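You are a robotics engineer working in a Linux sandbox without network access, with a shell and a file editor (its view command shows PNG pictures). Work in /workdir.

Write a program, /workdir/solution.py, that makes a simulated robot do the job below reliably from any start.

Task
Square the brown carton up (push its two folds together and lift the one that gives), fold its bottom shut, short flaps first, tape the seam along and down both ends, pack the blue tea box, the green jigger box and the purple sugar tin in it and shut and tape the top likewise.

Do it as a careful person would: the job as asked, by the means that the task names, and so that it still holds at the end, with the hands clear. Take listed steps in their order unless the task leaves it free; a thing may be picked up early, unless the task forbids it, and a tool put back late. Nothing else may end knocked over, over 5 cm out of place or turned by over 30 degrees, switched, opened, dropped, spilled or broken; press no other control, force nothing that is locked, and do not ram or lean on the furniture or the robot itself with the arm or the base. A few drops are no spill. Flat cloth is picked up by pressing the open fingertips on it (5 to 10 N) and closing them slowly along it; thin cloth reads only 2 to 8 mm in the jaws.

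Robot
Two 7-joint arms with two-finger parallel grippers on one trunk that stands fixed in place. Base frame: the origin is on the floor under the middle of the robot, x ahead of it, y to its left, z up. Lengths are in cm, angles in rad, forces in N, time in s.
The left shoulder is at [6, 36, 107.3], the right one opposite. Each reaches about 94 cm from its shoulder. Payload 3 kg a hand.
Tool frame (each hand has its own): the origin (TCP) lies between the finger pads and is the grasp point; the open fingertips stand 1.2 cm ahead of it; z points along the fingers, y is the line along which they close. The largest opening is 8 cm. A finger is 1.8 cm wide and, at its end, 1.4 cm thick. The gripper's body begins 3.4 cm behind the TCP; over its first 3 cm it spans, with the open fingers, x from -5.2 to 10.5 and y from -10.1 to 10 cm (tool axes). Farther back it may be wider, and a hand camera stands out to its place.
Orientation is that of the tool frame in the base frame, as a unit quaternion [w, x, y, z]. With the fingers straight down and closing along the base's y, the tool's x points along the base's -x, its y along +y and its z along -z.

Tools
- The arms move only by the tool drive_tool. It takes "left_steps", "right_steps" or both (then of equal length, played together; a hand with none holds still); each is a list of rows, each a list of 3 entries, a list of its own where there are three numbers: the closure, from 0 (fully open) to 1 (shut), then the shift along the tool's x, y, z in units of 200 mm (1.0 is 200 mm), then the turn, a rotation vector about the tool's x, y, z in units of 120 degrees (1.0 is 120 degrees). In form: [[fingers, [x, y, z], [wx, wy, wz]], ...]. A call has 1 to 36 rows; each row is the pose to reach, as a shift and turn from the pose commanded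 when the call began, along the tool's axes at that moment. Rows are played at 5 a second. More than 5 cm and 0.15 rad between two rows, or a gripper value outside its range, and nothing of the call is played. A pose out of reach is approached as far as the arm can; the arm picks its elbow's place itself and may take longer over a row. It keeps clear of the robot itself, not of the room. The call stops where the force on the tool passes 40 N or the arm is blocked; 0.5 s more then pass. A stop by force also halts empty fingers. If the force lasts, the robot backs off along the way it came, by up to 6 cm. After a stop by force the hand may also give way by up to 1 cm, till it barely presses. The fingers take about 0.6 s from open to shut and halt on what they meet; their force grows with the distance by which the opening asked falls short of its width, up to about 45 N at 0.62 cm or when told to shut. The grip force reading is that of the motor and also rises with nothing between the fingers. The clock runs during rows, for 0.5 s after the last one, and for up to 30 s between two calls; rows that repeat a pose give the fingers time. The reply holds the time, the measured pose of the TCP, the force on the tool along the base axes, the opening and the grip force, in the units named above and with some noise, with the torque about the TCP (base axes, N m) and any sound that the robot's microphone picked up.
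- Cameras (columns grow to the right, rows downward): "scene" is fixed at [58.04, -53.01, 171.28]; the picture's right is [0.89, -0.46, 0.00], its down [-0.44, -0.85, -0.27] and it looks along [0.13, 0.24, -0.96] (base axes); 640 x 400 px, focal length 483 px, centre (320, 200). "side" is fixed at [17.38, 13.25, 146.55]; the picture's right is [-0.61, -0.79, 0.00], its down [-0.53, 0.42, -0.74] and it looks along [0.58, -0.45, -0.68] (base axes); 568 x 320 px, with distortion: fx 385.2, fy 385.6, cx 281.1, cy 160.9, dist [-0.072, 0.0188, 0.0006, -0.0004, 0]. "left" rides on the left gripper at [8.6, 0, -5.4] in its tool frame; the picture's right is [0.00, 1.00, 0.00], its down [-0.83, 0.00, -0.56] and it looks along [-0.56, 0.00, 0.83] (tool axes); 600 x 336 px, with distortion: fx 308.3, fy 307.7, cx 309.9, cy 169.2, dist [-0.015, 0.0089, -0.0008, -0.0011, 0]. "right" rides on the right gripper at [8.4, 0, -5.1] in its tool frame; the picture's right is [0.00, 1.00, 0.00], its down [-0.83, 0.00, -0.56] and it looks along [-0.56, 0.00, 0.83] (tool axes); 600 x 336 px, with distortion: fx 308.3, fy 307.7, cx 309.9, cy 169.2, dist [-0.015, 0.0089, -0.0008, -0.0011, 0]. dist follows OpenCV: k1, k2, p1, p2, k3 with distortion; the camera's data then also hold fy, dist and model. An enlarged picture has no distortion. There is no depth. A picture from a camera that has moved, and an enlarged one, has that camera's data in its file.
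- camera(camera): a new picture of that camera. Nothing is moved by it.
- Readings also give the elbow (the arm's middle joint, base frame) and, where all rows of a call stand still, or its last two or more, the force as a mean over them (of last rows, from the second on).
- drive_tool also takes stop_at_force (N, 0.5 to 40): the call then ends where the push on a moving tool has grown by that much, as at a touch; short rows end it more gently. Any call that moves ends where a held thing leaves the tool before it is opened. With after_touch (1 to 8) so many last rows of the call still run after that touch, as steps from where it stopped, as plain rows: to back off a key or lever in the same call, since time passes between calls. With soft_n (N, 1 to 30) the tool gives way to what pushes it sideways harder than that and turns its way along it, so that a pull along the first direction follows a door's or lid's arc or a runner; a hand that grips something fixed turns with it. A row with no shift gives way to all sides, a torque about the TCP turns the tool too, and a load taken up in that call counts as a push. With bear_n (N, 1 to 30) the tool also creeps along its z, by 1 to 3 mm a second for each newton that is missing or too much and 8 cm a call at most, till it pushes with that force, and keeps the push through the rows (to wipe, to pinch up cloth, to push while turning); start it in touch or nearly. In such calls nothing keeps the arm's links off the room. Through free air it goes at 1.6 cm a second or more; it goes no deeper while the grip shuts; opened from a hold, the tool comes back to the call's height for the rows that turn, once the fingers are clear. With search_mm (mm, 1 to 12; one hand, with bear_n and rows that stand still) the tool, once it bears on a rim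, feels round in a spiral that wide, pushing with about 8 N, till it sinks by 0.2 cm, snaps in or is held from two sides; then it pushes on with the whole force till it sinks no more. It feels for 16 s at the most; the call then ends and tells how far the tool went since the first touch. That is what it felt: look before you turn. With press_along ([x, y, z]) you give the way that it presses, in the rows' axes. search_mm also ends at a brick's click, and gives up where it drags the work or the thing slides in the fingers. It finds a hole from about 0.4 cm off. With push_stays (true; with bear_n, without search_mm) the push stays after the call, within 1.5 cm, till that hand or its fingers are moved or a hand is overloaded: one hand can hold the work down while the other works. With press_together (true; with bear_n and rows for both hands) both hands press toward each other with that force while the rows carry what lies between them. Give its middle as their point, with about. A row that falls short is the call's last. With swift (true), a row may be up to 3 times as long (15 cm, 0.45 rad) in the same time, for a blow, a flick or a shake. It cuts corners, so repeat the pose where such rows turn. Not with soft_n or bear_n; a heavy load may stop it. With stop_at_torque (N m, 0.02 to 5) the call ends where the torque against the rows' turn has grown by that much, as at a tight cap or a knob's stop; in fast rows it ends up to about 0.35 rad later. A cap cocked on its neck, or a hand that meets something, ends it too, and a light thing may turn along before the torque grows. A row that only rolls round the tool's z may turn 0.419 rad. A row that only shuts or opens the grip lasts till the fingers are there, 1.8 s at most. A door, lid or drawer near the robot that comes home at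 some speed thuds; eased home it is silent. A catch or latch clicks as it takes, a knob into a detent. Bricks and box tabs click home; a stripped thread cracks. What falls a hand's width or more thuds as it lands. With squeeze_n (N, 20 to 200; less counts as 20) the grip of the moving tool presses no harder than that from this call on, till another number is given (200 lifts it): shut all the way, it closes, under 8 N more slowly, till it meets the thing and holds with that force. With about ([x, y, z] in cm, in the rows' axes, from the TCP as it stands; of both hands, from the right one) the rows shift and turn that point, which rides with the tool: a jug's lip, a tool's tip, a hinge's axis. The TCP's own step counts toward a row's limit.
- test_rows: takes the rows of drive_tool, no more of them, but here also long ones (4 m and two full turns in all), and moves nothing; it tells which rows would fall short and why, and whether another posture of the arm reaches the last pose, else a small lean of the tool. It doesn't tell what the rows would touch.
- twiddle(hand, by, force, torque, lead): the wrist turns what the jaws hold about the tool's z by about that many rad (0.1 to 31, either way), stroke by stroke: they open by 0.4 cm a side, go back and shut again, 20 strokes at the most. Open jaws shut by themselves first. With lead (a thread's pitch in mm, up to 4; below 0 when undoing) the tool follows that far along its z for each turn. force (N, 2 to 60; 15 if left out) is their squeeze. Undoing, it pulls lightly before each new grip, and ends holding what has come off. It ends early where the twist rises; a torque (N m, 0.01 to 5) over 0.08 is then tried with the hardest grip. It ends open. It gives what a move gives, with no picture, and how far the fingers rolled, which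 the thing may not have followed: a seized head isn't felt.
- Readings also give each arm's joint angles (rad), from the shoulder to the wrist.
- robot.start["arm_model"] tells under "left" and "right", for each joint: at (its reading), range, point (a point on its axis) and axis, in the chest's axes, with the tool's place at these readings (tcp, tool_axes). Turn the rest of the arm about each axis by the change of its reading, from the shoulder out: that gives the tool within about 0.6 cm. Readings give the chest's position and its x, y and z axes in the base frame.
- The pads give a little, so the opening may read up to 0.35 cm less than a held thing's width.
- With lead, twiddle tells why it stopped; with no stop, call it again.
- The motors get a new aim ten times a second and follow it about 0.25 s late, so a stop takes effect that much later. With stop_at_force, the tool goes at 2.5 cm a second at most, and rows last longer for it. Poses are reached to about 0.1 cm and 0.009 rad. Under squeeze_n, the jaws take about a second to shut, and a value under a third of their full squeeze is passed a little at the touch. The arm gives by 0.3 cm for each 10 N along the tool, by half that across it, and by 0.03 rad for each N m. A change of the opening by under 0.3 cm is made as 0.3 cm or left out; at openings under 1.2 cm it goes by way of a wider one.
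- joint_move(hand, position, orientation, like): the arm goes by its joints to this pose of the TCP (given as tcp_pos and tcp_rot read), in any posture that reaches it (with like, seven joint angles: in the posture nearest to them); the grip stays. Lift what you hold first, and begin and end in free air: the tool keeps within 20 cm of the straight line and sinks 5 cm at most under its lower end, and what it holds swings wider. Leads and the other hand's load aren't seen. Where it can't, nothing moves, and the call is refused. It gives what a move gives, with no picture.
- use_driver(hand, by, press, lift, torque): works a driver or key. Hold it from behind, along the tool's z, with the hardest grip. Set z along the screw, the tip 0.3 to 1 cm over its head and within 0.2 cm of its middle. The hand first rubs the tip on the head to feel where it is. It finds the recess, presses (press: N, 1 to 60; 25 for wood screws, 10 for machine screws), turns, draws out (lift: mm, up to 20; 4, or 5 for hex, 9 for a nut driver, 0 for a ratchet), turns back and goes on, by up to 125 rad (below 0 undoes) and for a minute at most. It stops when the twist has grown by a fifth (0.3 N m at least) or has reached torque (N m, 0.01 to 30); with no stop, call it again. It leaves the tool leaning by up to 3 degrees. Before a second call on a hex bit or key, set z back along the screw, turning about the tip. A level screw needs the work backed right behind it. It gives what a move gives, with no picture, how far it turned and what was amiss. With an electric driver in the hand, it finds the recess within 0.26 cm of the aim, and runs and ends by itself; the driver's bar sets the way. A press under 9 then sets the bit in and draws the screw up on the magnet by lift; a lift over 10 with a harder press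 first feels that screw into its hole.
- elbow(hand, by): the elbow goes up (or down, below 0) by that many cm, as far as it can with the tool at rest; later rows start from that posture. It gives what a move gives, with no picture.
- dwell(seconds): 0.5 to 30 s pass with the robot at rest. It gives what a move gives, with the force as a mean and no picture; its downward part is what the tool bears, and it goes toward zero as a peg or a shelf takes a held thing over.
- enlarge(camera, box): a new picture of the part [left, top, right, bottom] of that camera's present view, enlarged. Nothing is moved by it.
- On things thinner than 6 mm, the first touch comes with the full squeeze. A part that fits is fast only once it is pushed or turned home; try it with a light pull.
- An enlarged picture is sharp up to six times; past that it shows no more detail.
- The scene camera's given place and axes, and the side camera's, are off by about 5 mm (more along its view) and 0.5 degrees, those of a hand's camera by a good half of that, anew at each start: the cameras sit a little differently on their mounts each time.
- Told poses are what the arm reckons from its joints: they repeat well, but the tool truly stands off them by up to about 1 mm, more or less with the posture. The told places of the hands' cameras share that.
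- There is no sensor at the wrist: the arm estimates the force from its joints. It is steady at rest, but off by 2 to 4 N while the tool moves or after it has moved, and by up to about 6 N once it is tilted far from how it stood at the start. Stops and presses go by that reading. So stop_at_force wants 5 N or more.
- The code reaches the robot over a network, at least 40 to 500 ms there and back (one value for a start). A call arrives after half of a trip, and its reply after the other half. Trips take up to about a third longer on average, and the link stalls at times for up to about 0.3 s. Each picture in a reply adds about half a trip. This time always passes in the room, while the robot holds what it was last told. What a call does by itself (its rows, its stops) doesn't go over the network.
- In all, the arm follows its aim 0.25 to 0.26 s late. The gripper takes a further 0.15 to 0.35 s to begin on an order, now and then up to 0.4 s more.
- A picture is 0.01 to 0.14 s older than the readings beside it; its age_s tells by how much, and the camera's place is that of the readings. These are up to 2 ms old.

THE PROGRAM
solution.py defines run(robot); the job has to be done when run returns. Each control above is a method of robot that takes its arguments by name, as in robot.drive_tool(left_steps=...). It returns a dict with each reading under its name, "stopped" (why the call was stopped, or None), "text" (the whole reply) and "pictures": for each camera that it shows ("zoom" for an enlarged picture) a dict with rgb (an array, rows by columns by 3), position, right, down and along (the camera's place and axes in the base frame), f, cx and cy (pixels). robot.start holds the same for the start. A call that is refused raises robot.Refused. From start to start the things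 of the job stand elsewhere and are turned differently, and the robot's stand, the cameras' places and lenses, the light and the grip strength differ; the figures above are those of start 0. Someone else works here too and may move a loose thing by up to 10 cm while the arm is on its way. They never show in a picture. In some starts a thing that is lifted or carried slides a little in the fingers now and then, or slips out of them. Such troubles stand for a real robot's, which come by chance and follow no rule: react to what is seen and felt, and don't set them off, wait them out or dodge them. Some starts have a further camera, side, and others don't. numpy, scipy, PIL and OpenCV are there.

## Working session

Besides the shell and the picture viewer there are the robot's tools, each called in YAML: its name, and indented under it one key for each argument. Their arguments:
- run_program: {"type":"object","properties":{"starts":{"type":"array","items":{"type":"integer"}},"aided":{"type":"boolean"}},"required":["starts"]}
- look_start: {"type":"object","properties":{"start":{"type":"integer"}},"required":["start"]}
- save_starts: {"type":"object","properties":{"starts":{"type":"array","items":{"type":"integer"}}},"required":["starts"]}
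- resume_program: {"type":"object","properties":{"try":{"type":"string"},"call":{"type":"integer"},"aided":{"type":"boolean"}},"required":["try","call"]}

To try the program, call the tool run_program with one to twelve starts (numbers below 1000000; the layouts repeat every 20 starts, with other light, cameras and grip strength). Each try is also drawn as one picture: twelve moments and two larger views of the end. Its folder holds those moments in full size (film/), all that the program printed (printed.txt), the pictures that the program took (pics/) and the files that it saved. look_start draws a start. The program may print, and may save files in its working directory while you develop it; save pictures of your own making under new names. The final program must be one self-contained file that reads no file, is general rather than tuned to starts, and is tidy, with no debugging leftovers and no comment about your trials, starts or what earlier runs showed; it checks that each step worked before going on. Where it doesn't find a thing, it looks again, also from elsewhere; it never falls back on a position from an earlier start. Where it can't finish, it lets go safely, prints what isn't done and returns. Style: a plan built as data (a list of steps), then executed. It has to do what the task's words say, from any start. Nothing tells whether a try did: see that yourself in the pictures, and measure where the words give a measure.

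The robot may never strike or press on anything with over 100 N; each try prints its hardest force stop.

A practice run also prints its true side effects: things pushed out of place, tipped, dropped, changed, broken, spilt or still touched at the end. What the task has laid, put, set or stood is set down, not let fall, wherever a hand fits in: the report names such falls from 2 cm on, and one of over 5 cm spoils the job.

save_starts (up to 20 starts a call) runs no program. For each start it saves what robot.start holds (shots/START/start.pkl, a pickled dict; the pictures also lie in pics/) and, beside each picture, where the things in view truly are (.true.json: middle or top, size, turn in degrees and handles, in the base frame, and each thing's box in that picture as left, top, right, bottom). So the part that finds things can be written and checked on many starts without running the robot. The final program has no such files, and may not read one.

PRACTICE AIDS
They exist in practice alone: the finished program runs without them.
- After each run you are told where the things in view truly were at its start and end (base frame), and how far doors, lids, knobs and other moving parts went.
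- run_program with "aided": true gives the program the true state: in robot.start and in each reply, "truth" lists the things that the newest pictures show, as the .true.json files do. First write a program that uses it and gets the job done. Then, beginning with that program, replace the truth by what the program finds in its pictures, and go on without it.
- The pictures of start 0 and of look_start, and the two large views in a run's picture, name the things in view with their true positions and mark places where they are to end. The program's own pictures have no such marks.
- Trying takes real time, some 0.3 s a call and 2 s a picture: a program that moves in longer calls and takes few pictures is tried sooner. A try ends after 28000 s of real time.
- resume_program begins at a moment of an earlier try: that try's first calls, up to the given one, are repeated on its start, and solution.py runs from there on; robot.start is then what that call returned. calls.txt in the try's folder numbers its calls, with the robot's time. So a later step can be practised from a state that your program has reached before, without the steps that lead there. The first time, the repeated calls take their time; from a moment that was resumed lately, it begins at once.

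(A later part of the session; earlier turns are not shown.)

```bash
cd /workdir && cat prog/a_geom.py prog/b_rig.py prog/e_run.py
```

```text
"""Squares a flat carton up, shuts and tapes its bottom, packs three things and shuts and tapes its top."""
import collections
import contextlib
import itertools
import math

import cv2
import numpy as np
from scipy.optimize import least_squares
from scipy.spatial.transform import Rotation

# ---------------------------------------------------------------- geometry (cm, degrees, N)

X, Y, Z = np.eye(3)
TABLE = 74.0
HANDS = ('left', 'right')
SIDE = {'left': -1, 'right': 1}


def vec(*parts):
    return np.array(parts, float)


def unit(v):
    return np.asarray(v, float) / np.linalg.norm(v)


def sind(angle):
    return math.sin(math.radians(angle))


def cosd(angle):
    return math.cos(math.radians(angle))


def wrap(angle, period=360):
    return (angle + period / 2) % period - period / 2


def heading(yaw):
    return vec(cosd(yaw), sind(yaw), 0)


def bearing(v):
    return math.degrees(math.atan2(v[1], v[0]))


def spin(rotvec):
    return cv2.Rodrigues(np.asarray(rotvec, float))[0]


def rotvec_of(R):
    return Rotation.from_matrix(R).as_rotvec()


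def rot(axis, angle):
    return spin(unit(axis) * math.radians(angle))


def frame(z, x):
    """The tool's axes, fingers along z and the camera's side toward x."""
    z = unit(z)
    x = unit(x - z * (x @ z))
    return np.column_stack([x, np.cross(z, x), z])


def upright(yaw, pitch=0.0, roll=0.0):
    """Fingers down and the camera toward yaw; pitch swings the fingers toward the camera's side, roll across."""
    return frame(-Z, heading(yaw)) @ rot(Y, pitch) @ rot(X, roll)


def facing(side, across, slope, camera, roll=0.0):
    """One of two hands that point at each other along `across`, sloping down; camera 1 is above, -1 below."""
    up = rot(across, -roll) @ Z
    inward = -side * across
    return frame(inward * cosd(slope) - up * sind(slope), camera * (up * cosd(slope) + inward * sind(slope)))


class Place:
    """A position and a turn on the table."""

    def __init__(self, x, y, yaw):
        self.c, self.yaw = vec(x, y, TABLE), yaw
        self.ex, self.ey = heading(yaw), heading(yaw + 90)

    def at(self, x=0.0, y=0.0, z=0.0):
        return self.c + x * self.ex + y * self.ey + z * Z

    def shifted(self, x=0.0, y=0.0, turn=0.0):
        return Place(*self.at(x, y)[:2], self.yaw + turn)

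    def toward(self, other, share):
        return Place(*(self.c + (other.c - self.c) * share)[:2], self.yaw + wrap(other.yaw - self.yaw) * share)

    def distance(self, other):
        return float(np.linalg.norm(self.c - other.c))

    def near(self, other, cm, degrees, period=360):
        return self.distance(other) <= cm and abs(wrap(self.yaw - other.yaw, period)) <= degrees

    def __repr__(self):
        return '(%.2f, %.2f, %.1f deg)' % (self.c[0], self.c[1], self.yaw)


# The fingers: the tips stand ahead of the TCP, and have this half width and this thickness.
TIP, TIP_HALF, TIP_THICK = 1.24, 0.9, 1.4

# The carton: half its outer length and width, the board, and its shut end's height above the table.
HALF_LENGTH, HALF_WIDTH, BOARD = 9.85, 6.85, 0.35
LONG_PANEL, SHORT_PANEL = 19.0, 13.0
BOTTOM_UP, TOP_UP = 16.88, 10.5
# Each pair of flaps: the hinges' distance from the middle and their depth under the shut end.
FLAPS, FLAP_LENGTH = {'short': (9.67, 0.58), 'long': (6.67, 0.18)}, 6.6

# The things to pack: length, width and height.
BLUE, GREEN, TIN = 'blue tea box', 'green jigger box', 'purple sugar tin'
SIZES = {BLUE: (9.5, 5.0, 4.2), GREEN: (9.0, 4.4, 4.2), TIN: (5.6, 5.6, 4.0)}

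# The tape gun as it lies, x from the handle toward the roller: where it is held, the roller's axis, its lower tip.
GUN_MIDDLE, GUN_ROLL, GUN_BUTT = vec(0, 0, 2.8), vec(3.75, 0.9, 2.8), vec(-13.2, -1.75, 2.8)
GUN_GRASP, GUN_ROLLER, GUN_NOSE = vec(-4.2, -1.75, 2.9), vec(14.15, -4.9, 2.9), vec(15.5, -4.9, 0)
ROLLER_RADIUS, HANDLE_WIDTH = 1.35, 2.2


class Trouble(Exception):
    """A step did not go as it should."""


def need(condition, complaint):
    if not condition:
        raise Trouble(complaint)


# ---------------------------------------------------------------- the arms

class Arm:
    """The joint model of one arm."""

    def __init__(self, model, chest):
        self.zero = np.array(model['at'])
        self.low, self.high = np.array(model['range']).T
        self.points = np.array(model['point']) + chest
        self.axes = np.array([unit(axis) for axis in model['axis']])
        self.tcp = np.array(model['tcp']) + chest
        self.R = Rotation.from_matrix(np.array(model['tool_axes']).T).as_matrix()
        self.shoulder = self.points[1]
        wrist = self.R.T @ (self.points[5] - self.tcp)
        self.wrist_back, self.wrist_aside = -wrist[2], math.hypot(*wrist[:2])

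    def forward(self, q):
        R, t = np.eye(3), np.zeros(3)
        points, axes = np.empty((7, 3)), np.empty((7, 3))
        for i in range(7):
            points[i], axes[i] = R @ self.points[i] + t, R @ self.axes[i]
            R = R @ spin(self.axes[i] * (q[i] - self.zero[i]))
            t = points[i] - R @ self.points[i]
        return R @ self.tcp + t, R @ self.R, points, axes

    def solve(self, p, R, q, margin=0.1, free=(1, 1, 1, 1, 1, 1, 1)):
        """Joint angles near q that bring the tool to this pose, and by how much they miss it."""
        low, high = self.low + margin, self.high - margin
        for _ in range(30):
            now, turned, points, axes = self.forward(q)
            error = np.r_[(p - now) / 30, rotvec_of(R @ turned.T)]
            if np.linalg.norm(error) < 1e-3:
                break
            J = np.vstack([np.cross(axes, now - points).T / 30, axes.T]) * free
            for _ in range(2):
                step = J.T @ np.linalg.solve(J @ J.T + 2e-3 * np.eye(6), error)
                J = J * ~(((q <= low) & (step < 0)) | ((q >= high) & (step > 0)))
            q = np.clip(q + step * min(1.0, 0.4 / (np.abs(step).max() + 1e-9)), low, high)
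        return q, 30 * np.linalg.norm(error)

    def posture(self, p, R):
        """Joint angles for this pose with the elbow up, or None."""
        toward = bearing(p - R[:, 2] * self.wrist_back - self.shoulder) - bearing(self.tcp - self.shoulder)
        swing = self.zero[0] + self.zero[2] + self.axes[0][2] * math.radians(toward)
        for roll in (0.0, -2.6, 1.5):
            q, miss = self.solve(p, R, vec(swing, 0.6, 0, 1.6, 0, 1.1, roll), 0.15, (1, 1, 0, 1, 1, 1, 1))
            if miss < 0.2:
                return q
        return None

    def nearest_yaw(self, p, yaw):
        """The yaw nearest to this one that the wrist gives a hand whose fingers point down."""
        middle = bearing(p - self.shoulder) + 225
        return middle + np.clip(wrap(yaw - middle), -145, 145)

    def spare(self, p, R):
        """How much reach is left at this pose."""
        d = R.T @ (self.shoulder - p)
        return 71.6 - math.hypot(d[2] + self.wrist_back, math.hypot(*d[:2]) - self.wrist_aside)


class Rig:
    """Both arms, moved through way points in the base frame."""

    REST = {'left': vec(46, 30, 106), 'right': vec(44, -46, 106)}

    def __init__(self, robot):
        self.robot, self.reply = robot, robot.start
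        chest = np.array(robot.start['chest position'])
        self.arm = {h: Arm(robot.start['arm_model'][h], chest) for h in HANDS}
        self.aim = {h: self.pose(h) for h in HANDS}
        self.closure = {h: 1 - self.width(h) / 8 for h in HANDS}
        self.sounds, self.trail = [], []

    def pose(self, hand):
        w, x, y, z = self.reply[hand + '_tcp_rot']
        return np.array(self.reply[hand + '_tcp_pos'], float), Rotation.from_quat([x, y, z, w]).as_matrix()

    def force(self, hand):
        return np.array(self.reply[hand + '_force'], float)

    def width(self, hand):
        return self.reply[hand + '_width']

    def joints(self, hand):
        return np.array(self.reply[hand + '_joint angles'], float)

    def note(self, reply):
        self.reply = reply
        if reply.get('heard'):
            self.sounds.append(str(reply['heard']))

    def heard(self, sound):
        return any(sound in s for s in self.sounds)

    def rows(self, paths, step, turn):
        """Cuts way points (position, axes, closure; None keeps the last) into rows that all hands play together."""
        last = {h: (*self.aim[h], self.closure[h]) for h in paths}
        rows = {h: [] for h in paths}
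        for points in zip(*paths.values()):
            goal = {h: tuple(old if new is None else new for old, new in zip(last[h], (*point, None, None)))
                    for h, point in zip(paths, points)}
            moves = {h: (goal[h][0] - last[h][0], rotvec_of(last[h][1].T @ goal[h][1])) for h in paths}
            count = max(max(1, math.ceil(np.linalg.norm(d) / step), math.ceil(np.linalg.norm(w) / turn))
                        for d, w in moves.values())
            for h, (d, w) in moves.items():
                rows[h] += [(last[h][0] + d * k / count, last[h][1] @ spin(w * k / count), goal[h][2])
                            for k in range(1, count + 1)]
            last = goal
        return rows

    def play(self, paths, step=4.0, turn=0.13, **options):
        """Plays the paths. False if a touch that was asked for ended them; any other stop is trouble."""
        rows = self.rows(paths, step, turn)
        for first in range(0, len(next(iter(rows.values()))), 36):
            part = {h: rows[h][first:first + 36] for h in rows}
            steps = {}
            for h in part:
                p0, R0 = self.aim[h]
                steps[h + '_steps'] = [[float(np.clip(closure, 0, 1)), (R0.T @ (p - p0) / 20).tolist(),
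                                        (rotvec_of(R0.T @ R) / math.radians(120)).tolist()]
                                       for p, R, closure in part[h]]
            self.note(self.robot.drive_tool(**steps, **options))
            stopped, short = self.reply['stopped'], False
            self.extend_trail(part)
            for h in part:
                p, R, self.closure[h] = part[h][-1]
                now = self.pose(h)
                off = np.linalg.norm(now[0] - p) > 2.2 or np.linalg.norm(rotvec_of(now[1].T @ R)) > 0.12
                self.aim[h] = now if stopped or off else (p, R)
                short |= off
            if stopped:
                need('stop_at_force' in options, 'a move was stopped: %s' % stopped)
                return False
            need(not short, 'an arm fell short of its aim')
        return True

    def extend_trail(self, rows):
        """Notes the rows of a call, as far as they were played."""
        now = {h: self.pose(h) for h in rows}
        misses = sum(np.array([np.linalg.norm(p - now[h][0]) + 5 * np.linalg.norm(R - now[h][1]) for p, R, _ in rows[h]])
                     for h in rows)
        still = {h: (*self.aim[h], self.closure[h]) for h in HANDS}
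        played = len(misses) - int(np.argmin(misses[::-1]))
        self.trail += [{**still, **{h: rows[h][k] for h in rows}} for k in range(played)]

    @contextlib.contextmanager
    def retracing(self):
        """Should trouble come up, the hands go back the way they came."""
        self.trail = [{h: (*self.aim[h], self.closure[h]) for h in HANDS}]
        try:
            yield
        except Trouble:
            self.play({h: [poses[h] for poses in reversed(self.trail)] for h in HANDS})
            raise

    def go(self, hand, p=None, R=None, closure=None, **options):
        return self.play({hand: [(p, R, closure)]}, **options)

    def shift(self, hand, by, **options):
        return self.go(hand, self.aim[hand][0] + by, **options)

    def descend(self, hand, p, what):
        """Goes down to grasp something, feeling for anything in the way."""
        self.go(hand, p, step=1.0, stop_at_force=9)
        need(np.linalg.norm(self.aim[hand][0] - p) < 0.7, 'the fingers met something on the way down to the %s' % what)

    def both(self, pose, stations, hands=HANDS, **options):
        """Plays pose(side, *station) on both hands, or on those named."""
        return self.play({h: [pose(SIDE[h], *np.atleast_1d(s)) for s in stations] for h in hands}, **options)

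    def jaws(self, hand, closure, rows=3, **options):
        self.play({hand: [(None, None, closure)] * rows}, **options)

    def wait(self, seconds):
        self.note(self.robot.dwell(seconds=seconds))

    def route(self, hand, p, R, count=12):
        """A straight way to a pose, on which the wrist turns as its joints allow."""
        arm, start, q0 = self.arm[hand], self.aim[hand][0], self.joints(hand)
        q1 = arm.posture(p, R)
        need(q1 is not None, 'the %s arm does not reach there' % hand)
        return [(start + (p - start) * k, arm.forward(q0 + (q1 - q0) * k)[1])
                for k in np.linspace(0, 1, count + 1)[1:-1]] + [(p, R)]

    def travel(self, goals, closure=None):
        """Takes each hand through free air to its pose, and raises an elbow that has strayed."""
        self.play({h: [(*pose, closure) for pose in self.route(h, *goals[h])] for h in goals})
        for h in goals:
            if abs(self.joints(h)[2]) > 0.3:
                self.note(self.robot.elbow(hand=h, by=20))

    def above(self, hand, p, R, height):
        """The pose lifted to this height above the table, drawn in where the reach runs out."""
        p = vec(p[0], p[1], max(p[2], TABLE + height))
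        while self.arm[hand].spare(p, R) < 0.3 and p[0] > 50:
            p = p + unit((self.arm[hand].shoulder - p) * (1, 1, 0)) * 0.5
        return p, R

    def rise(self, hands, height):
        paths = {h: [self.above(h, *self.aim[h], height)] for h in hands if self.aim[h][0][2] < TABLE + height - 0.1}
        if paths:
            self.play(paths)

    def rest(self, hands=HANDS):
        """Takes the hands up and out of the way, fingers down."""
        hands = [h for h in hands if np.linalg.norm(self.aim[h][0] - self.REST[h]) > 0.5]
        if hands:
            self.rise(hands, 27)
            self.travel({h: (self.REST[h], upright(180)) for h in hands})

    def within_reach(self, hand, p, R):
        """The pose, leaning away from the shoulder as little as the reach demands."""
        across = np.cross(p - self.arm[hand].shoulder, Z)
        for lean in range(0, 25, 3):
            leaning = rot(across, lean) @ R
            if self.arm[hand].spare(p, leaning) > 0.6:
                break
        return p, leaning

    def forces(self):
        return {h: self.force(h) for h in HANDS}

    def push(self, hand, direction, free):
        """How hard a hand pushes this way, against the readings taken before the touch."""
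        return float((free[hand] - self.force(hand)) @ direction)

    def bear(self, hands, direction, free, wanted, give=0.04, limit=1.2):
        """Moves hands that are in touch, or nearly, till each pushes with about the wanted force; gives how far."""
        moved = dict.fromkeys(hands, 0.0)
        for _ in range(7):
            lack = {h: wanted - self.push(h, direction, free) for h in hands}
            lack = {h: n if n > 0.2 * wanted else min(0, n + max(6, 0.5 * wanted)) for h, n in lack.items()}
            by = {h: np.clip(moved[h] + np.clip(lack[h] * give, -0.4, 0.4), -limit, limit) - moved[h] for h in hands}
            if all(abs(d) < 0.02 for d in by.values()):
                break
            self.play({h: [(self.aim[h][0] + direction * by[h],)] for h in hands}, step=0.2)
            moved = {h: moved[h] + by[h] for h in hands}
        need(all(self.push(h, direction, free) > 0.4 * wanted for h in hands), 'nothing is there to press on')
        return moved

    def drag(self, hand, p, force, *offsets):
        """Presses the fingertips on what is expected at p, and draws it along."""
        free = self.forces()
        self.go(hand, p - Z * 1.5, step=0.25, stop_at_force=7)
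        self.bear([hand], -Z, free, force)
        self.play({hand: [(self.aim[hand][0] + offset,) for offset in offsets]}, step=1.0)


def attempt(job, words, action, *arguments):
    """Tries a step a few times, letting go and standing back after each failure."""
    for _ in range(8):
        try:
            action(job, *arguments)
            return True
        except job.failures as trouble:
            print('%s: %s' % (words, trouble))
        try:
            job.let_go()
        except job.failures as trouble:
            print('letting go: %s' % trouble)
    return False


def run(robot):
    job = Job(robot)
    for number, step in enumerate(PLAN):
        if not attempt(job, *step):
            print('Not done: %s.' % '; '.join(words for words, *_ in PLAN[number:]))
            return
    print('The carton is packed and taped shut.')
```

```bash
cd /workdir && cat prog/c_sight.py
```

```text
# ---------------------------------------------------------------- shapes, each a list of convex solids

def block(place, xs, ys, zs):
    return np.array([place.at(*corner) for corner in itertools.product(xs, ys, zs)])


def drum(place, x, y, radius, zs):
    return np.array([place.at(x + radius * cosd(a), y + radius * sind(a), z) for a in range(0, 360, 20) for z in zs])


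def item_shape(name, place):
    length, width, height = SIZES[name]
    if name == TIN:
        return [drum(place, 0, 0, width / 2 - 0.2, (0, height))]
    return [block(place, (-length / 2, length / 2), (-width / 2, width / 2), (0, height))]


ORIGIN = Place(0, 0, 0)
GUN_HANDLE = block(ORIGIN, (-14.8, -2.4), (-2.65, -0.8), (1.3, 4.25)) - ORIGIN.c
GUN_HUB = drum(ORIGIN, *GUN_ROLL[:2], 3.45, (5.1,)) - ORIGIN.c
GUN_TAPE = drum(ORIGIN, *GUN_ROLL[:2], 5.2, (0.6, 5.1)) - ORIGIN.c
GUN_PLATE = np.array([(-4, 1.9, 0), (6, 1.9, 0), (14.2, -5.6, 0), (-3.8, -3.3, 0)])

# The ways in which the tape gun can lie: rolled about its handle, its nose raised, its middle this high.
# On its back it rests on the round of its roll, at any pitch.
PLATE_DOWN, PLATE_UP, ON_BACK, ON_ROLLER = 0, 180, -90, 90
LIES = [(PLATE_DOWN, 0, 2.8), (PLATE_UP, 0, 2.7), (ON_ROLLER, 6.5, 4.6)]
LIES += [(ON_BACK, pitch, 5.35 - 3.75 * sind(pitch) + 0.9 * cosd(pitch)) for pitch in (21.5, 0, -17, -33, -48.5)]


class Gun:
    """The tape gun on the table."""

    def __init__(self, place, lie=LIES[0]):
        self.place, self.lie = place, lie
        self.side, self.pitch, height = lie
        self.middle, self.on_edge = place.at(z=height), self.side in (ON_BACK, ON_ROLLER)
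        self.axes = rot(Z, place.yaw) @ rot(Y, -self.pitch) @ rot(X, self.side)

    def at(self, points):
        return self.middle + (points - GUN_MIDDLE) @ self.axes.T

    def shifted(self, *move):
        return Gun(self.place.shifted(*move), self.lie)

    def near(self, other, cm, degrees):
        return self.side == other.side and self.place.near(other.place, cm, degrees)

    def parts(self, eye):
        """The handle, the hub's face and the roll as seen from there, and the side plate if it hides them."""
        behind = (eye - self.middle) @ self.axes[:, 2] < -GUN_MIDDLE[2]
        parts = (GUN_HANDLE, GUN_HUB * (1, 1, 0.1), GUN_TAPE, GUN_PLATE) if behind else (GUN_HANDLE, GUN_HUB, GUN_TAPE)
        return [self.at(part) for part in parts]


class Lying(collections.namedtuple('Lying', 'opened')):
    """The carton on a long wall, its other walls opened by this angle."""

    def shape(self, place):
        x, z = SHORT_PANEL * cosd(self.opened), SHORT_PANEL * sind(self.opened)
        ends = LONG_PANEL / 2 + 0.25
        return [np.array([place.at(side * ends + up * x, y, 0.1 + up * (z + 0.4))
                          for side in (-1, 1) for up in (0, 1) for y in (-11.6, 11.6)])]


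class Standing(collections.namedtuple('Standing', 'top short long')):
    """The carton on end: its height, and the angles of its upper flaps, two of each kind."""

    def with_flap(self, pair, which, angle):
        angles = list(getattr(self, pair))
        angles[which] = angle
        return self._replace(**{pair: tuple(angles)})

    def shape(self, place):
        xs, ys, foot = (-LONG_PANEL / 2, LONG_PANEL / 2), (-SHORT_PANEL / 2, SHORT_PANEL / 2), self.top - TOP_UP
        solids = [block(place, xs, ys, (0,))] if foot == 0 else []
        for inset, zs in [(0, (foot, self.top - 0.4))] + ([(0.4, (0, foot))] if foot else []):
            solids += [block(place, (side * HALF_LENGTH,), (ys[0] + inset, ys[1] - inset), zs) for side in (-1, 1)]
            solids += [block(place, (xs[0] + inset, xs[1] - inset), (side * HALF_WIDTH,), zs) for side in (-1, 1)]
        for pair, half in (('short', ys[1] - 0.4), ('long', xs[1] - 0.4)):
            flaps = Flaps(place, self.top, pair)
            for side, angle in zip((-1, 1), getattr(self, pair)):
                hinge, along, _ = flaps.axes(side, angle)
                solids.append(np.array([hinge + along * r + np.cross(flaps.across, Z) * s
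                                        for r in (0, FLAP_LENGTH) for s in (-half, half)]))
        return solids


FLAT, TUBE = Lying(2), Lying(90)


def robot_shape(rig, camera):
    """Generous hulls of what may stand between this camera and the table."""
    ball = np.array([unit(d) for d in itertools.product((-1, 0, 1), repeat=3) if any(d)])
    solids = []
    for hand in HANDS:
        p, R = rig.pose(hand)
        half = rig.width(hand) / 2
        parts = [[(x, side * (half + out), z) for x in (-1.3, 1.3) for out, z in ((-0.3, 1.5), (1.8, 1.5), (-0.3, -1.2), (1, -3.4), (4.5, -3.4))]
                 for side in (-1, 1)]
        if hand != camera:
            parts += [list(itertools.product((-4.5, 4.5), (-11.5, 11.5), (-11.5, -2.8))),
                      list(itertools.product((-7.5, 11.5), (-3.2, 3.2), (-10, -2.8)))]
            joints = rig.arm[hand].forward(rig.joints(hand))[2]
            chain = [(joints[1], 10), (joints[3], 11), (joints[5], 12), (p - R[:, 2] * 24, 7.5), (p - R[:, 2] * 14, 7)]
            solids += [np.vstack([a + ball * ra, b + ball * rb]) for (a, ra), (b, rb) in zip(chain, chain[1:])]
        solids += [p + np.array(part) @ R.T for part in parts]
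    return solids


# ---------------------------------------------------------------- seeing

# Colours as directions from white in the plane of log(red / green) and log(blue / green):
# from and to which angle, and how far from white.
BROWN, TEAL, ORANGE = 'brown', 'teal', 'orange'
HUES = {BLUE: (84, 135, 0.22, 9), TIN: (42, 82, 0.25, 9), GREEN: (189, 245, 0.13, 9), TEAL: (155, 191, 0.22, 9),
        BROWN: (285, 320, 0.2, 0.62), ORANGE: (278, 312, 0.62, 9)}


class Picture:
    """One picture, freed of lens distortion and colour cast, with the part that the robot hides.
    A camera's white is taken from its first view of the table."""

    def __init__(self, data, covers, white):
        self.position = np.array(data['position'], float)
        self.axes = np.array([data['right'], data['down'], data['along']], float)
        self.focal, self.centre = vec(data['f'], data.get('fy', data['f'])), vec(data['cx'], data['cy']) - 0.5
        rgb = np.asarray(data['rgb'], np.float32)
        if data.get('dist') is not None:
            lens = np.array([[self.focal[0], 0, self.centre[0]], [0, self.focal[1], self.centre[1]], [0, 0, 1]])
            rgb = cv2.undistort(rgb, lens, np.asarray(data['dist'], float))
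        self.size = rgb.shape[:2]
        self.free = ~self.draw(covers)
        rgb = cv2.GaussianBlur(rgb, (0, 0), 1.0)
        logs = np.log(rgb + 6)
        self.logs, self.light, tint = logs, logs[..., 1], logs[..., ::2] - logs[..., 1:2]
        self.bright = np.percentile(self.light, 90)
        self.white = self.table_tint(rgb, tint) if white is None else white
        tint = tint - (0 if self.white is None else self.white)
        tint = np.where(rgb[..., ::2] < 250, tint, np.maximum(tint, 0)) * (rgb[..., 1:2] < 240)
        self.hue, self.chroma = np.degrees(np.arctan2(tint[..., 1], tint[..., 0])) % 360, np.linalg.norm(tint, axis=2)

    def table_tint(self, rgb, tint):
        """The tint of the table, if possible from where it is not overexposed; None if too little of it shows."""
        table = self.free & self.on_table()
        if table.mean() < 0.05 or self.position[2] < TABLE + 30:
            return None
        brightest = np.percentile(self.light[table], 95)
        rough = np.median(tint[table & (self.light > brightest - 0.2)], axis=0)
        pale = table & (self.light > brightest - 0.6) & (np.abs(tint - rough).max(axis=2) < 0.2) & (rgb.max(axis=2) < 248)
        return np.median(tint[pale], axis=0) if pale.mean() > 0.005 else rough

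    def project(self, points):
        seen = (points - self.position) @ self.axes.T
        return seen[..., :2] / np.maximum(seen[..., 2:], 1e-3) * self.focal + self.centre

    def draw(self, solids):
        """Which pixels these solids cover."""
        mask = np.zeros(self.size, np.uint8)
        for points in solids:
            depth = (points - self.position) @ self.axes[2] - 1.0
            ahead = depth > 0
            if not ahead.all():
                share = depth[ahead, None] / (depth[ahead, None] - depth[~ahead])
                cuts = points[ahead, None] + share[..., None] * (points[~ahead] - points[ahead, None])
                points = np.vstack([points[ahead], cuts.reshape(-1, 3)])
            if len(points) > 2:
                cv2.fillConvexPoly(mask, cv2.convexHull(np.round(self.project(points) * 16).astype(np.int32)), 1, shift=4)
        return mask.view(bool)

    def on_table(self, edge=50):
        return self.draw([block(ORIGIN, (edge + 0.7, 93), (-80, 19), (0,))])

    def grey(self):
        """The white table, in light or shade, and the wall."""
        return self.free & (self.chroma < 0.14) & (self.light > self.bright - 1.4)

    def colour(self, name):
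        first, last, low, high = HUES[name]
        return self.free & (self.hue > first) & (self.hue < last) & (self.chroma > low) & (self.chroma < high)

    def sample(self, image, points):
        """The image's values at a grid of points; 0 outside the picture."""
        where = np.clip(self.project(points), -9, 9999).astype(np.float32)
        return cv2.remap(image.astype(np.float32), where, None, cv2.INTER_LINEAR)

    def strip(self, points):
        """For each row of points, how much a band about half as wide as the row differs from both of its sides."""
        colours, free = self.sample(self.logs, points), self.sample(self.free, points) > 0.9
        contrasts = []
        for middle in range(16, points.shape[1] - 16):
            band, *sides = (np.median(colours[:, middle + a:middle + b], axis=1) for a, b in ((-6, 7), (-16, -12), (13, 17)))
            left, right = (band - side for side in sides)
            alike = np.maximum(np.sum(left * right, axis=1), 0) / (np.linalg.norm([left, right], axis=2).max(axis=0) + 1e-6)
            contrasts.append(alike * free[:, middle - 16:middle + 17].all(axis=1))
        return np.max(contrasts, axis=0)


def ground(xs, ys, height):
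    return np.stack(np.meshgrid(xs, ys, [TABLE + height], indexing='ij'), axis=-1)[:, :, 0]


class Evidence:
    """For each pixel of some pictures, whether it speaks for a thing (1), against it (-1) or says nothing (0)."""

    def __init__(self, pictures, votes, near=None):
        """Given the thing's place, each pixel counts by the area that it shows there."""
        self.pictures = pictures
        self.votes = [cv2.GaussianBlur(votes(picture).astype(np.float32), (0, 0), 1.0) for picture in pictures]
        self.weights = [(np.linalg.norm(near.at(z=8) - picture.position) / picture.focal[0] * 5) ** 2 if near else 1.0
                        for picture in pictures]

    def score(self, solids):
        return sum(weight * float(votes[picture.draw(solids)].sum())
                   for picture, votes, weight in zip(self.pictures, self.votes, self.weights))

    def agreement(self, solids):
        """How well the shape fits, from -1 to 1."""
        counts = [np.abs(votes[picture.draw(solids)]).sum() for picture, votes in zip(self.pictures, self.votes)]
        return self.score(solids) / max(1, np.dot(counts, self.weights))

    def told(self, solids):
        """The largest share of the shape that any one picture tells about."""
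        return max(np.abs(votes[picture.draw(solids)]).sum()
                   / max(1, cv2.contourArea(cv2.convexHull(picture.project(np.vstack(solids)).astype(np.float32))))
                   for picture, votes in zip(self.pictures, self.votes))

    def fit(self, shape, starts, step=1.0, turn=4.0):
        """The place near the best of the starts at which the shape fits best."""
        best, place = max(((self.score(shape(start)), start) for start in starts), key=lambda pair: pair[0])
        while step > 0.04:
            moves = [(step, 0, 0), (-step, 0, 0), (0, step, 0), (0, -step, 0)]
            moves += [(0, y * step / 2, s * turn) for s in (-1, 1) for y in (0, -1, 1)] if turn else []
            score, moved = max(((self.score(shape(p)), p) for p in (place.shifted(*move) for move in moves)), key=lambda pair: pair[0])
            if score > best:
                best, place = score, moved
            else:
                step, turn = step / 2, turn / 2
        return place

    def patch(self, inner, outer, height):
        """The spot on the table with most of the colour within the inner radius and least out to the outer one."""
        xs, ys = np.arange(44, 100, 0.5), np.arange(-85, 46, 0.5)
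        seen = np.max([picture.sample(votes > 0.3, ground(xs, ys, height)) for picture, votes in zip(self.pictures, self.votes)], axis=0)
        radius = np.hypot(*np.mgrid[-2 * outer:2 * outer + 1, -2 * outer:2 * outer + 1]) / 2
        weights = np.where(radius < inner, 1 - 0.3 * radius / inner, -1.0 * (radius <= outer))
        fits = cv2.filter2D(seen, -1, weights, borderType=cv2.BORDER_CONSTANT)
        i, j = np.unravel_index((fits - 1e6 * (ys > 36)).argmax(), fits.shape)
        return xs[i], ys[j]


class GunEvidence(Evidence):
    """What speaks for the tape gun: teal where its handle and hub would show, and tape where its roll would."""

    def __init__(self, pictures):
        super().__init__(pictures, lambda picture: picture.colour(TEAL) * 2.0 - picture.free)
        self.tape = Evidence(pictures, lambda picture: (picture.colour(ORANGE) | picture.colour(BROWN)) * 2.0 - picture.free)

    def tally(self, gun):
        """For each picture the votes on the handle, the hub and the roll."""
        for picture, teal, tape in zip(self.pictures, self.votes, self.tape.votes):
            handle, hub, roll, *plate = gun.parts(picture.position)
            shown = ~picture.draw(plate)
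            handle, hub = picture.draw([handle]) & shown, picture.draw([hub]) & shown
            yield teal[handle], teal[hub], tape[picture.draw([roll]) & shown & ~hub & ~handle]

    def score(self, gun):
        return sum(float(handle.sum() + hub.sum() + 0.5 * roll.sum()) for handle, hub, roll in self.tally(gun))

    def agreement(self, gun):
        counts = sum(np.abs(handle).sum() + np.abs(hub).sum() + 0.5 * np.abs(roll).sum() for handle, hub, roll in self.tally(gun))
        return self.score(gun) / (counts + 100)

    def told(self, gun):
        return min(Evidence.told(self, [gun.at(part)]) for part in (GUN_HANDLE, GUN_TAPE))

    def refined(self, gun):
        return self.fit(lambda moved: moved, [gun])

    def best(self, lie, spot):
        """The best fit of a gun that lies this way, with one of its teal parts at the spot."""
        parts = Gun(ORIGIN, lie).at(np.array([GUN_ROLL, GUN_GRASP, GUN_BUTT, (GUN_GRASP + GUN_BUTT) / 2]))
        starts = [Gun(Place(*spot, yaw).shifted(-x, -y), lie) for yaw in range(-180, 180, 12) for x, y, _ in parts]
        return max(map(self.refined, sorted(starts, key=self.score)[-2:]), key=self.score)


class Sight:
    """Finds the things. A finder takes pictures and gives a place, or None if they don't show the thing well enough."""

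    GUN_LOOKOUT = vec(58, -60, 108)
    LOOKOUTS = (('left', vec(56, 8, 106)), ('right', vec(58, -30, 106)), ('right', GUN_LOOKOUT),
                ('left', vec(70, 5, 108)), ('left', vec(60, 25, 106)), ('right', vec(72, -35, 108)))

    def __init__(self, rig):
        self.rig = rig
        self.white = dict.fromkeys(('scene', 'side', *HANDS))
        self.edge, self.pictures = 50.0, []

    def look(self):
        """New pictures; a camera that turns out not to be there is forgotten."""
        self.pictures = []
        for camera in list(self.white):
            try:
                data = self.rig.robot.camera(camera=camera)['pictures'][camera]
            except self.rig.robot.Refused:
                del self.white[camera]
                continue
            self.pictures.append(Picture(data, robot_shape(self.rig, camera), self.white[camera]))
            self.white[camera] = self.pictures[-1].white
        return self.pictures

    def handle_depth(self):
        """How far out along the right hand's fingers the held handle sits, by how wide it looks from that hand."""
        data = self.rig.robot.camera(camera='right')['pictures']['right']
        picture, (p, R) = Picture(data, [], self.white['right']), self.rig.pose('right')
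        rows, middle = np.arange(20, 230), int(picture.centre[0])
        teal = ((picture.hue > 140) & (picture.hue < 205) & (picture.chroma > 0.15))[rows]
        widths = np.argmin(teal[:, middle:], axis=1) + np.argmin(teal[:, middle - 1::-1], axis=1)
        rays = picture.axes[2] + np.outer((rows - picture.centre[1]) / picture.focal[1], picture.axes[1])
        points = picture.position + rays * (picture.focal[0] * HANDLE_WIDTH / np.maximum(widths, 1))[:, None]
        return float(np.median((points - p) @ R[:, 2]))

    def search(self, what, finder, *arguments):
        """Looks with all cameras, then with the hands at rest, then from other places."""
        found = finder(self.look(), *arguments)
        for hand, p in ((None, None), *self.LOOKOUTS):
            if found is not None:
                return found
            self.rig.rest([h for h in HANDS if h != hand])
            if hand:
                self.rig.rise([hand], 27)
                self.rig.travel({hand: (p, upright(180))})
            found = finder(self.look(), *arguments)
        need(found is not None, 'the %s is not to be seen' % what)
        return found

    def table_edge(self, pictures):
        """The x at which the white table begins."""
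        xs, ys = np.arange(44, 70, 0.25), np.arange(-70, 18.0)
        points = ground(xs, ys, 0)
        free = sum(picture.sample(picture.free, points).sum(axis=1) for picture in pictures)
        white = sum(picture.sample(picture.grey() & (picture.light > picture.bright - 0.7), points).sum(axis=1) for picture in pictures)
        share = white / np.maximum(free, 1)
        rise = [share[i:i + 8].mean() - share[i - 8:i].mean() for i in range(8, len(xs) - 8)]
        return float(xs[8 + np.argmax(rise)]) if max(rise) > 0.25 else None

    def item(self, pictures, name, near=None):
        evidence = Evidence(pictures, lambda picture: picture.colour(name) * 1.5 - picture.free * 0.5)
        x, y = evidence.patch(6, 9, 3)
        starts = [Place(x + dx, y + dy, yaw) for yaw in range(0, 1 if name == TIN else 180, 15)
                  for dx in (-1.5, 0, 1.5) for dy in (-1.5, 0, 1.5)]
        place = evidence.fit(lambda p: item_shape(name, p), starts + ([near] if near else []), turn=0 if name == TIN else 8)
        fits, told = evidence.agreement(item_shape(name, place)), evidence.told(item_shape(name, place))
        around = evidence.agreement([drum(place, 0, 0, SIZES[name][0], (0, 4))])
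        DEBUG.append((name, fits, told, around))
        if fits < 0.4 or told < 0.35 or around > fits - 0.3:
            return None
        if near:
            return Place(*place.c[:2], near.yaw + (0 if name == TIN else wrap(place.yaw - near.yaw, 180)))
        return place

    def gun(self, pictures, near=None):
        """The tape gun, whichever way it lies."""
        evidence = GunEvidence(pictures)
        fits = [evidence.refined(near)] if near else []
        if not near or not fits[0].near(near, 2, 10) or evidence.agreement(fits[0]) < 0.75:
            spot = evidence.patch(4, 4, 4.5)
            fits = sorted(fits + [evidence.best(lie, spot) for lie in LIES], key=evidence.score)
        gun = fits[-1]
        rival = max([0] + [evidence.score(fit) for fit in fits if fit.side != gun.side])
        DEBUG.append(('gun', evidence.agreement(gun), evidence.told(gun), rival / (abs(evidence.score(gun)) + 1), gun.side, gun.pitch))
        expected = near and gun.near(near, 2, 10) and evidence.told(gun) > 0.2
        plain = evidence.told(gun) > 0.7 and rival < 0.75 * evidence.score(gun)
        least = 0.25 if plain and rival < 0.3 * evidence.score(gun) else 0.35
        return gun if evidence.agreement(gun) > least and (expected or plain) else None

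    def board(self, pictures, near=None):
        """Off the white table, brown may be the wooden floor, which is a little redder than the carton."""
        def votes(picture):
            counts = picture.on_table(self.edge) | (picture.hue < 309) & bool(near)
            return ((picture.colour(BROWN) | picture.colour(ORANGE)) & counts) * 1.0 - picture.grey()
        return Evidence(pictures, votes, near)

    def flat(self, pictures, near=None):
        """The flat carton. The slits between its upper flaps tell at which end the fold gives."""
        evidence = self.board(pictures)
        x, y = evidence.patch(14, 14, 0.5)
        starts = [Place(x + dx, y + dy, yaw) for yaw in range(-180, 0, 15) for dx in (-3, 0, 3) for dy in (-3, 0, 3)]
        starts += [near.shifted(SHORT_PANEL / 2)] if near else []
        middle = evidence.fit(lambda p: FLAT.shape(p.shifted(-SHORT_PANEL / 2)), starts, step=2)
        shape = FLAT.shape(middle.shifted(-SHORT_PANEL / 2))
        fits, told = evidence.agreement(shape), evidence.told(shape)
        slits = self.slit(pictures, middle) - self.slit(pictures, middle.shifted(turn=180))
        DEBUG.append(('flat', fits, told, slits))
        if near and abs(near.ex @ middle.ex) > 0.7:
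            slits = near.ex @ middle.ex
        if fits < 0.82 or told < 0.3 or abs(slits) < 0.1:
            return None
        return middle.shifted(turn=0 if slits > 0 else 180).shifted(-SHORT_PANEL / 2)

    def slit(self, pictures, middle):
        """How dark the slits are where they would be."""
        x, depths = (SHORT_PANEL - LONG_PANEL) / 2, [0.0]
        for picture, side in itertools.product(pictures, (-1, 1)):
            points = np.array([[middle.at(x + dx, side * y, 0.9) for y in np.arange(6, 10.5, 0.3)] for dx in np.arange(-2.4, 2.5, 0.15)])
            if picture.sample(picture.free, points).min() > 0.9:
                profile = np.median(picture.sample(picture.light, points), axis=1)
                depths.append(max(min(profile[i - 6], profile[i + 6]) - profile[i] for i in range(8, 25)))
        return max(depths)

    def carton(self, pictures, form, near):
        """The carton, which should have this form and stand about there.
        The hands place it more exactly than the cameras see it, so a small difference counts little."""
        if form == FLAT:
            return self.flat(pictures, near)
        evidence = self.board(pictures, near)
        place = evidence.fit(form.shape, [near])
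        if evidence.agreement(form.shape(place)) < 0.88 or not place.near(near, 1.5, 6):
            starts = [near.shifted(x, y, turn) for x in range(-9, 10, 3) for y in range(-9, 10, 3) for turn in (-24, 0, 24)]
            place = evidence.fit(form.shape, starts + [place], step=2, turn=8)
        if isinstance(form, Standing) and evidence.agreement(form.shape(place)) < 0.86:
            form, place = max((self.fit_flaps(evidence, form, start) for start in (near, place)),
                              key=lambda fit: evidence.score(fit[0].shape(fit[1])))
        fits, told = evidence.agreement(form.shape(place)), evidence.told(form.shape(place))
        DEBUG.append(('carton', fits, told))
        if fits < 0.8 or told < 0.15:
            return None
        worse = 1 - evidence.score(form.shape(near)) / evidence.score(form.shape(place))
        return near.toward(place, np.interp(worse, (0.02, 0.07), (0.2, 1)))

    @staticmethod
    def fit_flaps(evidence, form, place):
        """The form and place that fit best if the flaps are not where they should be."""
        for _ in range(2):
            for pair, which in itertools.product(FLAPS, (0, 1)):
                forms = [form] + [form.with_flap(pair, which, angle) for angle in range(-80, 81, 20)]
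                form = max(forms, key=lambda f: evidence.score(f.shape(place)))
            place = evidence.fit(form.shape, [place])
        return form, place

    def prefers(self, pictures, place, shape, other):
        """From -1 to 1, how much more the pictures speak for one shape of the carton than for another."""
        evidence = self.board(pictures, place)
        votes = [weight * votes * (picture.draw(shape) * 1.0 - picture.draw(other))
                 for picture, votes, weight in zip(pictures, evidence.votes, evidence.weights)]
        told = sum(np.abs(v).sum() for v in votes)
        result = sum(v.sum() for v in votes) / (told + 200)
        DEBUG.append(('prefers', result, told))
        return result

    def inside(self, pictures, name, carton):
        """How many square cm of the thing are seen through the carton's opening. The tin's underside is bare metal."""
        points = np.array([[carton.at(x, y, TOP_UP) for x in np.arange(-9, 9.1, 0.5)] for y in np.arange(-6, 6.1, 0.5)])
        shown = [picture.sample(picture.colour(name), points) for picture in pictures]
        if name == TIN:
            shown += [cv2.erode(picture.sample(picture.grey(), points), np.ones((5, 5)), borderValue=0) * 4 for picture in pictures]
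        DEBUG.append(('inside', [area.sum() / 4 for area in shown]))
        return max(area.sum() / 4 for area in shown)

    def taped(self, pictures, carton, top):
        """Whether tape shows all along the seam and down both ends. It may look orange or glare,
        so any strip counts that stands out from the board on both of its sides."""
        faces = [(Z, [carton.at(x, 0, top) for x in np.arange(-7.5, 7.6)])]
        faces += [(side * carton.ex, [carton.at(side * HALF_LENGTH, 0, top - z) for z in (2.2, 2.8, 3.4, 4.0)]) for side in (-1, 1)]
        across = np.outer(np.arange(-6, 6.1, 0.25), carton.ey)
        for normal, line in faces:
            points, contrast = np.array(line)[:, None] + across, np.zeros(len(line))
            for picture in pictures:
                if unit(picture.position - line[0]) @ normal > 0.25:
                    contrast = np.maximum(contrast, picture.strip(points))
            DEBUG.append(('taped', contrast.min(), np.median(contrast)))
            if (contrast < 0.09).sum() > 1:
                return False
        return True


DEBUG = []
```

```bash
cd /workdir && cp -r prog prog_ctx15 && cat sub.py && cat dry.py | head -120 && cat tk.py
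```

```text
def sub(name, old, new, count=1):
    path = '/workdir/prog/%s.py' % {'a': 'a_geom', 'b': 'b_rig', 'c': 'c_sight', 'd': 'd_job', 'e': 'e_run', 'z': 'z_dev'}[name]
    s = open(path).read()
    assert old in s, (path, old[:70])
    open(path, 'w').write(s.replace(old, new, count))
def between(name, a, b, new):
    path = '/workdir/prog/%s.py' % {'a': 'a_geom', 'b': 'b_rig', 'c': 'c_sight', 'd': 'd_job', 'e': 'e_run', 'z': 'z_dev'}[name]
    s = open(path).read(); i = s.index(a); j = s.index(b, i)
    open(path, 'w').write(s[:i] + new + s[j:])
"""kinematic dry run: python3 dry.py starts..."""
import sys, pickle, copy, time
import lay
G = {}
for n in ('a_geom', 'b_rig', 'c_sight', 'd_job'): exec(compile(open('/workdir/prog/%s.py' % n).read(), n, 'exec'), G)
globals().update({k: v for k, v in G.items() if not k.startswith('__')})
SOFT = ("do not shut", 'fingers', 'press on', 'between', 'tape', 'does not go')
def soft_need(c, msg):
    if not c and ('reach' in msg or 'side plate' in msg or not any(w in msg for w in SOFT)): raise Trouble(msg)
G['need'] = soft_need
BOXES = [((-3.2, 3.2), (-10, 10), (-9.5, -3.4)), ((6.7, 10.5), (-2.1, 2.1), (-7.5, -3.4)), ((-6.5, -3.2), (-2.1, 2.1), (-9, -4.5)), ((-4.5, 4.5), (-4.5, 4.5), (-25, -9.5))]
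PTS = np.array([(x, y, z) for bx, by, bz in BOXES for x in np.linspace(*bx, 3) for y in np.linspace(*by, 5) for z in np.linspace(*bz, 4)])
def boxdist(P):
    return min(np.linalg.norm(np.maximum(np.abs(P - np.mean(b, 1)) - np.diff(b, axis=1)[:, 0] / 2, 0), axis=1).min() for b in BOXES)
class Fake:
    class Refused(Exception): pass
    def __init__(s, k):
        s.start = pickle.load(open('/workdir/shots/%d/start.pkl' % k, 'rb')); s.r = dict(s.start); s.r['stopped'] = None
        chest = np.array(s.start['chest position']); s.arm = {h: Arm(s.start['arm_model'][h], chest) for h in HANDS}
        s.q = {h: np.array(s.start[h + '_joint angles']) for h in HANDS}; s.cmd = {}
        for h in HANDS:
            w, x, y, z = s.start[h + '_tcp_rot']; s.cmd[h] = (np.array(s.start[h + '_tcp_pos']), Rotation.from_quat([x, y, z, w]).as_matrix())
        s.reset(); s.calls = s.rows = 0
    def reset(s): s.worst = (0,); s.gap = (99,); s.wr = (99,); s.low = (99,); s.margin = (9,); s.spare = (99,)
    def dwell(s, seconds): return s.r
    def elbow(s, hand, by):
        A = s.arm[hand]; q = s.q[hand]; p, R = s.cmd[hand]; z0 = A.forward(q)[2][3][2]; s.calls += 1
        for _ in range(80):
            now, _, P, ax = A.forward(q); n = np.linalg.svd(np.vstack([np.cross(ax, now - P).T / 30, ax.T]))[2][-1]
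            c = [A.solve(p, R, q + d * .04 * n, .03) for d in (1, -1)]; c = [(A.forward(k)[2][3][2] * np.sign(by), k) for k, m in c if m < .1]
            if not c: break
            z, k = max(c, key=lambda a: a[0])
            if z < P[3][2] * np.sign(by) + .005 or abs(P[3][2] - z0) > abs(by): break
            q = k
        s.q[hand] = q; s.r[hand + '_joint angles'] = q.tolist(); s.r[hand + '_elbow'] = A.forward(q)[2][3].tolist(); return s.r
    def drive_tool(s, **kw):
        s.calls += 1; base = dict(s.cmd); hs = [h for h in HANDS if h + '_steps' in kw]
        line = [f.f_lineno for f in frames() if f.f_code.co_filename == 'd_job'][0]
        for i in range(len(kw[hs[0] + '_steps'])):
            s.rows += 1
            for h in hs:
                g, d, w = kw[h + '_steps'][i]; p0, R0 = base[h]
                p, R = p0 + R0 @ np.array(d) * 20, R0 @ spin(np.array(w) * math.radians(120)); s.cmd[h] = (p, R); A = s.arm[h]
                s.q[h], m = A.solve(p, R, s.q[h], .03)
                if opt.get('rows') == str(i_step[0]): print('       ', h, np.round(p, 1), np.round(s.q[h], 2), round(m, 1), line)
                s.worst = max(s.worst, (round(float(m), 2), h, line, np.round(s.q[h], 2).tolist())); s.spare = min(s.spare, (round(float(A.spare(p, R)), 1), h, line))
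                mg = np.minimum(s.q[h] - A.low, A.high - s.q[h]); s.margin = min(s.margin, (round(float(mg.min()), 2), h, 'q%d' % (mg.argmin() + 1), line))
                s.low = min(s.low, (round(float((p + PTS @ R.T)[:, 2].min()) - 74, 1), h, line))
                x, y, z, w = Rotation.from_matrix(R).as_quat()
                s.r.update({h + '_tcp_pos': p.tolist(), h + '_tcp_rot': [w, x, y, z], h + '_joint angles': s.q[h].tolist(), h + '_width': 8 * (1 - g), h + '_elbow': A.forward(s.q[h])[2][3].tolist()})
            (pl, Rl), (pr, Rr) = s.cmd['left'], s.cmd['right']
            s.wr = min(s.wr, (round(float(np.linalg.norm(pl - 21 * Rl[:, 2] - pr + 21 * Rr[:, 2])), 1), line))
            if np.linalg.norm(pl - pr) < 45: s.gap = min(s.gap, (round(float(boxdist((pl + PTS @ Rl.T - pr) @ Rr)), 1), line))
        return s.r
def frames():
    f = sys._getframe()
    while f: yield f; f = f.f_back
class FakeSight(Sight):
    def look(s, *a): return []
    def item(s, P, name, near=None):
        if near: return near
        t = T[name]; return Place(*t['centre'][:2], 0 if name == TIN else t['yaw'])
    def gun(s, P, near=None): return NOW[0] or near or Gun(Place(*GUNS[k % 20], 10))
    def flat(s, P, near=None): return near or Place(*T['brown carton']['centre'][:2], T['brown carton']['yaw'])
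    def table_edge(s, P): return float(opt.get('edge', EDGE.get(k, 52.5)))
    def carton(s, P, form, near): return near
    def prefers(s, *a): return 1
    def taped(s, *a): return True
    def handle_depth(s): return 0.
    def inside(s, P, name, c): return 99 * (name in getattr(s, 'packed', ()))
GUNS = [(75,-70),(75,-65),(80,-70),(75,-60),(75,-65),(75,-60),(80,-60),(75,-65),(75,-65),(75,-70),(75,-65),(75,-60),(75,-60),(80,-60),(75,-70),(85,-60),(80,-60),(75,-60),(75,-60),(75,-60)]
EDGE = {2: 57, 6: 57.5, 13: 57.75, 15: 62.5, 16: 57.25}
G['Sight'] = FakeSight; Job.check_hold = lambda s: None; Job.holds_gun = lambda s: s.rig.closure['right'] == 1 and s.held is None
Job.squeeze = lambda s, free: 33 if s.rig.aim['right'][0][2] < 76 else 0
Rig.bear = lambda s, hands, *a, **k: dict.fromkeys(hands, 0.)
take0, set0 = Job.take, Job.set_down
def take(s, name, *a, **k):
    g = take0(s, name, *a, **k); 't' in sys.argv and print('     take', name, s.items[name], g.hand, 'turn', g.turn, 'skew', g.skew, 'pitch', g.pitch, 'roll', g.roll, 'back', g.back, end=' '); return g
def set_down(s): n = s.held.name; set0(s); 't' in sys.argv and print('->', s.items[n])
Job.take, Job.set_down = take, set_down
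low0 = Job.lower_in
def lower_in(s, g, along): low0(s, g, along); s.sight.packed = getattr(s.sight, 'packed', ()) + (g.name,)
Job.lower_in = lower_in
i_step = [0]; NOW = [None]
opt = dict(a.split('=') for a in sys.argv[1:] if '=' in a)
if 'top' in opt:
    init0 = Bench.__init__
    def init(s, edge):
        init0(s, edge); v = [float(a) for a in opt['top'].split(',')]; s.packing = Place(s.packing.c[0], v[1] if len(v) > 1 else s.packing.c[1], v[0])
    Bench.__init__ = init
if 'gun' in sys.argv:
    k = 0; n = bad = 0
    t0, s0 = Job.topple_gun, Job.swing_gun
    def topple(s): t0(s); g = s.gun; NOW[0] = Gun(Place(*(g.middle - g.axes[:, 2] * 7)[:2], g.place.yaw))
    def swing(s): s0(s); NOW[0] = Gun(Place(max(72, s.bench.edge + 12), -56, -60))
    p0 = Job.pull_gun
    d0 = Rig.drag; BY = [0]
    def drag(s, hand, p, f, *by): BY[0] = by[-1]; d0(s, hand, p, f, *by)
    Rig.drag = drag
    def pull(s): p0(s); g = s.gun; NOW[0] = Gun(Place(*(g.middle + BY[0])[:2], g.place.yaw), g.lie)
    Job.topple_gun, Job.swing_gun, Job.pull_gun = topple, swing, pull
    for lie, (x, y), yaw in itertools.product(LIES[:4] + LIES[-1:], ((64, -40), (72, -52), (64, -64), (82, -40), (73, -26), (94, -28), (90, -55), (92, -10)), range(-170, 180, 60)):
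        r = Fake(0); job = Job(r); job.bench = Bench(float(opt.get('edge', 52))); job.carton = job.bench.taping; job.form = Standing(BOTTOM_UP, SQUARE, SHUT); job.gun_home = Gun(Place(75, -65, 10)); job.clear_hands(); r.reset(); NOW[0] = Gun(Place(max(x, job.bench.edge + 6), y, yaw), lie); n += 1
        try: job.find_gun(); job.move_carton('taping'); job.take_gun(); e = ''
        except Trouble as t: import traceback; e = '%s %s' % (t, [f.name for f in traceback.extract_tb(t.__traceback__)][3:6])
        if e or r.worst[0] > .3: bad += 1; print(lie[:2], x, y, yaw, e, r.worst if r.worst[0] > .3 else '')
    print(bad, 'of', n)
for k in [int(a) for a in sys.argv[1:] if a.isdigit()]:
    T = lay.truth(k); r = Fake(k); job = Job(r); print('START', k)
    for i, (words, action, *args) in enumerate(PLAN[:int(opt.get('last', 99)) + 1]):
        r.reset(); t = time.time(); i_step[0] = i
        if i == 2 and 'skip' in opt: pass
        try: action(job, *args)
        except Trouble as e: print('  TROUBLE', i, words, e); break
        F = lambda t: ' '.join(str(v)[:5] if isinstance(v, str) else str(v) for v in t)
        out = [('miss', r.worst, r.worst[0] > .15), ('gap', r.gap, r.gap[0] < .8), ('wrists', r.wr, r.wr[0] < 21.5), ('low', r.low, r.low[0] < .7 and i != 2), ('margin', r.margin, r.margin[0] < .1), ('spare', r.spare, r.spare[0] < .3)]
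        out = ['%s %s' % (n, F(t)) for n, t, bad in out if bad or 'v' in sys.argv]
        if out: print('  %d %s:' % (i, words[:16]), ' | '.join(out))
        if r.worst[0] > 2: break
    print('  calls', r.calls, 'rows', r.rows)
"""tape check statistics over all taped() looks of runs"""
from rp import *
import collections
def looks(pre):
    for d in sorted(glob.glob('runs/%s*'%pre)):
        lines=open(d+'/sight.txt').read().split('\n'); last=None
        for l in lines:
            if re.match(r'  #\d+ carton',l): last=int(l.split()[0][1:])
            if ' taped ' in l and ' at ' in l:
                call=int(l.split()[0][1:]); x,y,yaw,top=map(float,re.search(r' at (\S+) (\S+) (\S+) ([\d.]+)',l).groups())
                yield d,last,call,Place(x,y,yaw),top
def second(d,call):
    PP=pictures_of(d); return max(n for n in PP if n<=call)
def strip(P,points,mode):
    img=P.logs if mode==0 else (P.logs-P.logs.mean(axis=2,keepdims=True))
    colours, free = P.sample(img, points), P.sample(P.free, points) > 0.9
    contrasts = []
    for middle in range(16, points.shape[1] - 16):
        band, *sides = (np.median(colours[:, middle + a:middle + b], axis=1) for a, b in ((-6, 7), (-16, -12), (13, 17)))
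        left, right = (band - side for side in sides)
        alike = np.maximum(np.sum(left * right, axis=1), 0) / (np.linalg.norm([left, right], axis=2).max(axis=0) + 1e-6)
        contrasts.append(alike * free[:, middle - 16:middle + 17].all(axis=1))
    return np.max(contrasts, axis=0)
if __name__=='__main__':
  seen=collections.Counter()
  for pre in sys.argv[1:]:
    for d,first,call,c,top in looks(pre):
        seen[d,top]+=1
        if seen[d,top]>1: continue
        run=d[5:]
        pics=replay(run,first)[1].pictures+replay(run,second(d,call))[1].pictures
        faces=[(Z,[c.at(x,0,top) for x in np.arange(-7.5,7.6)])]
        for zs in ((1.5,2.2,2.9,3.6),(7.6,8.3,9.0)):
            faces+=[(s*c.ex,[c.at(s*HALF_LENGTH,0,top-z) for z in zs]) for s in (-1,1)]
        out=[]
        for mode in (0,1):
          for normal,line in faces:
            pts=np.array(line)[:,None]+np.outer(np.arange(-6,6.1,.25),c.ey); con=np.zeros(len(line))
            for P in pics:
                if unit(P.position-line[0])@normal>.25: con=np.maximum(con,strip(P,pts,mode))
            out.append('%.2f/%.2f'%(con.min(),np.sort(con)[1]))
          out.append('|')
        print(run[-7:],'%4.1f'%top,*out)
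```

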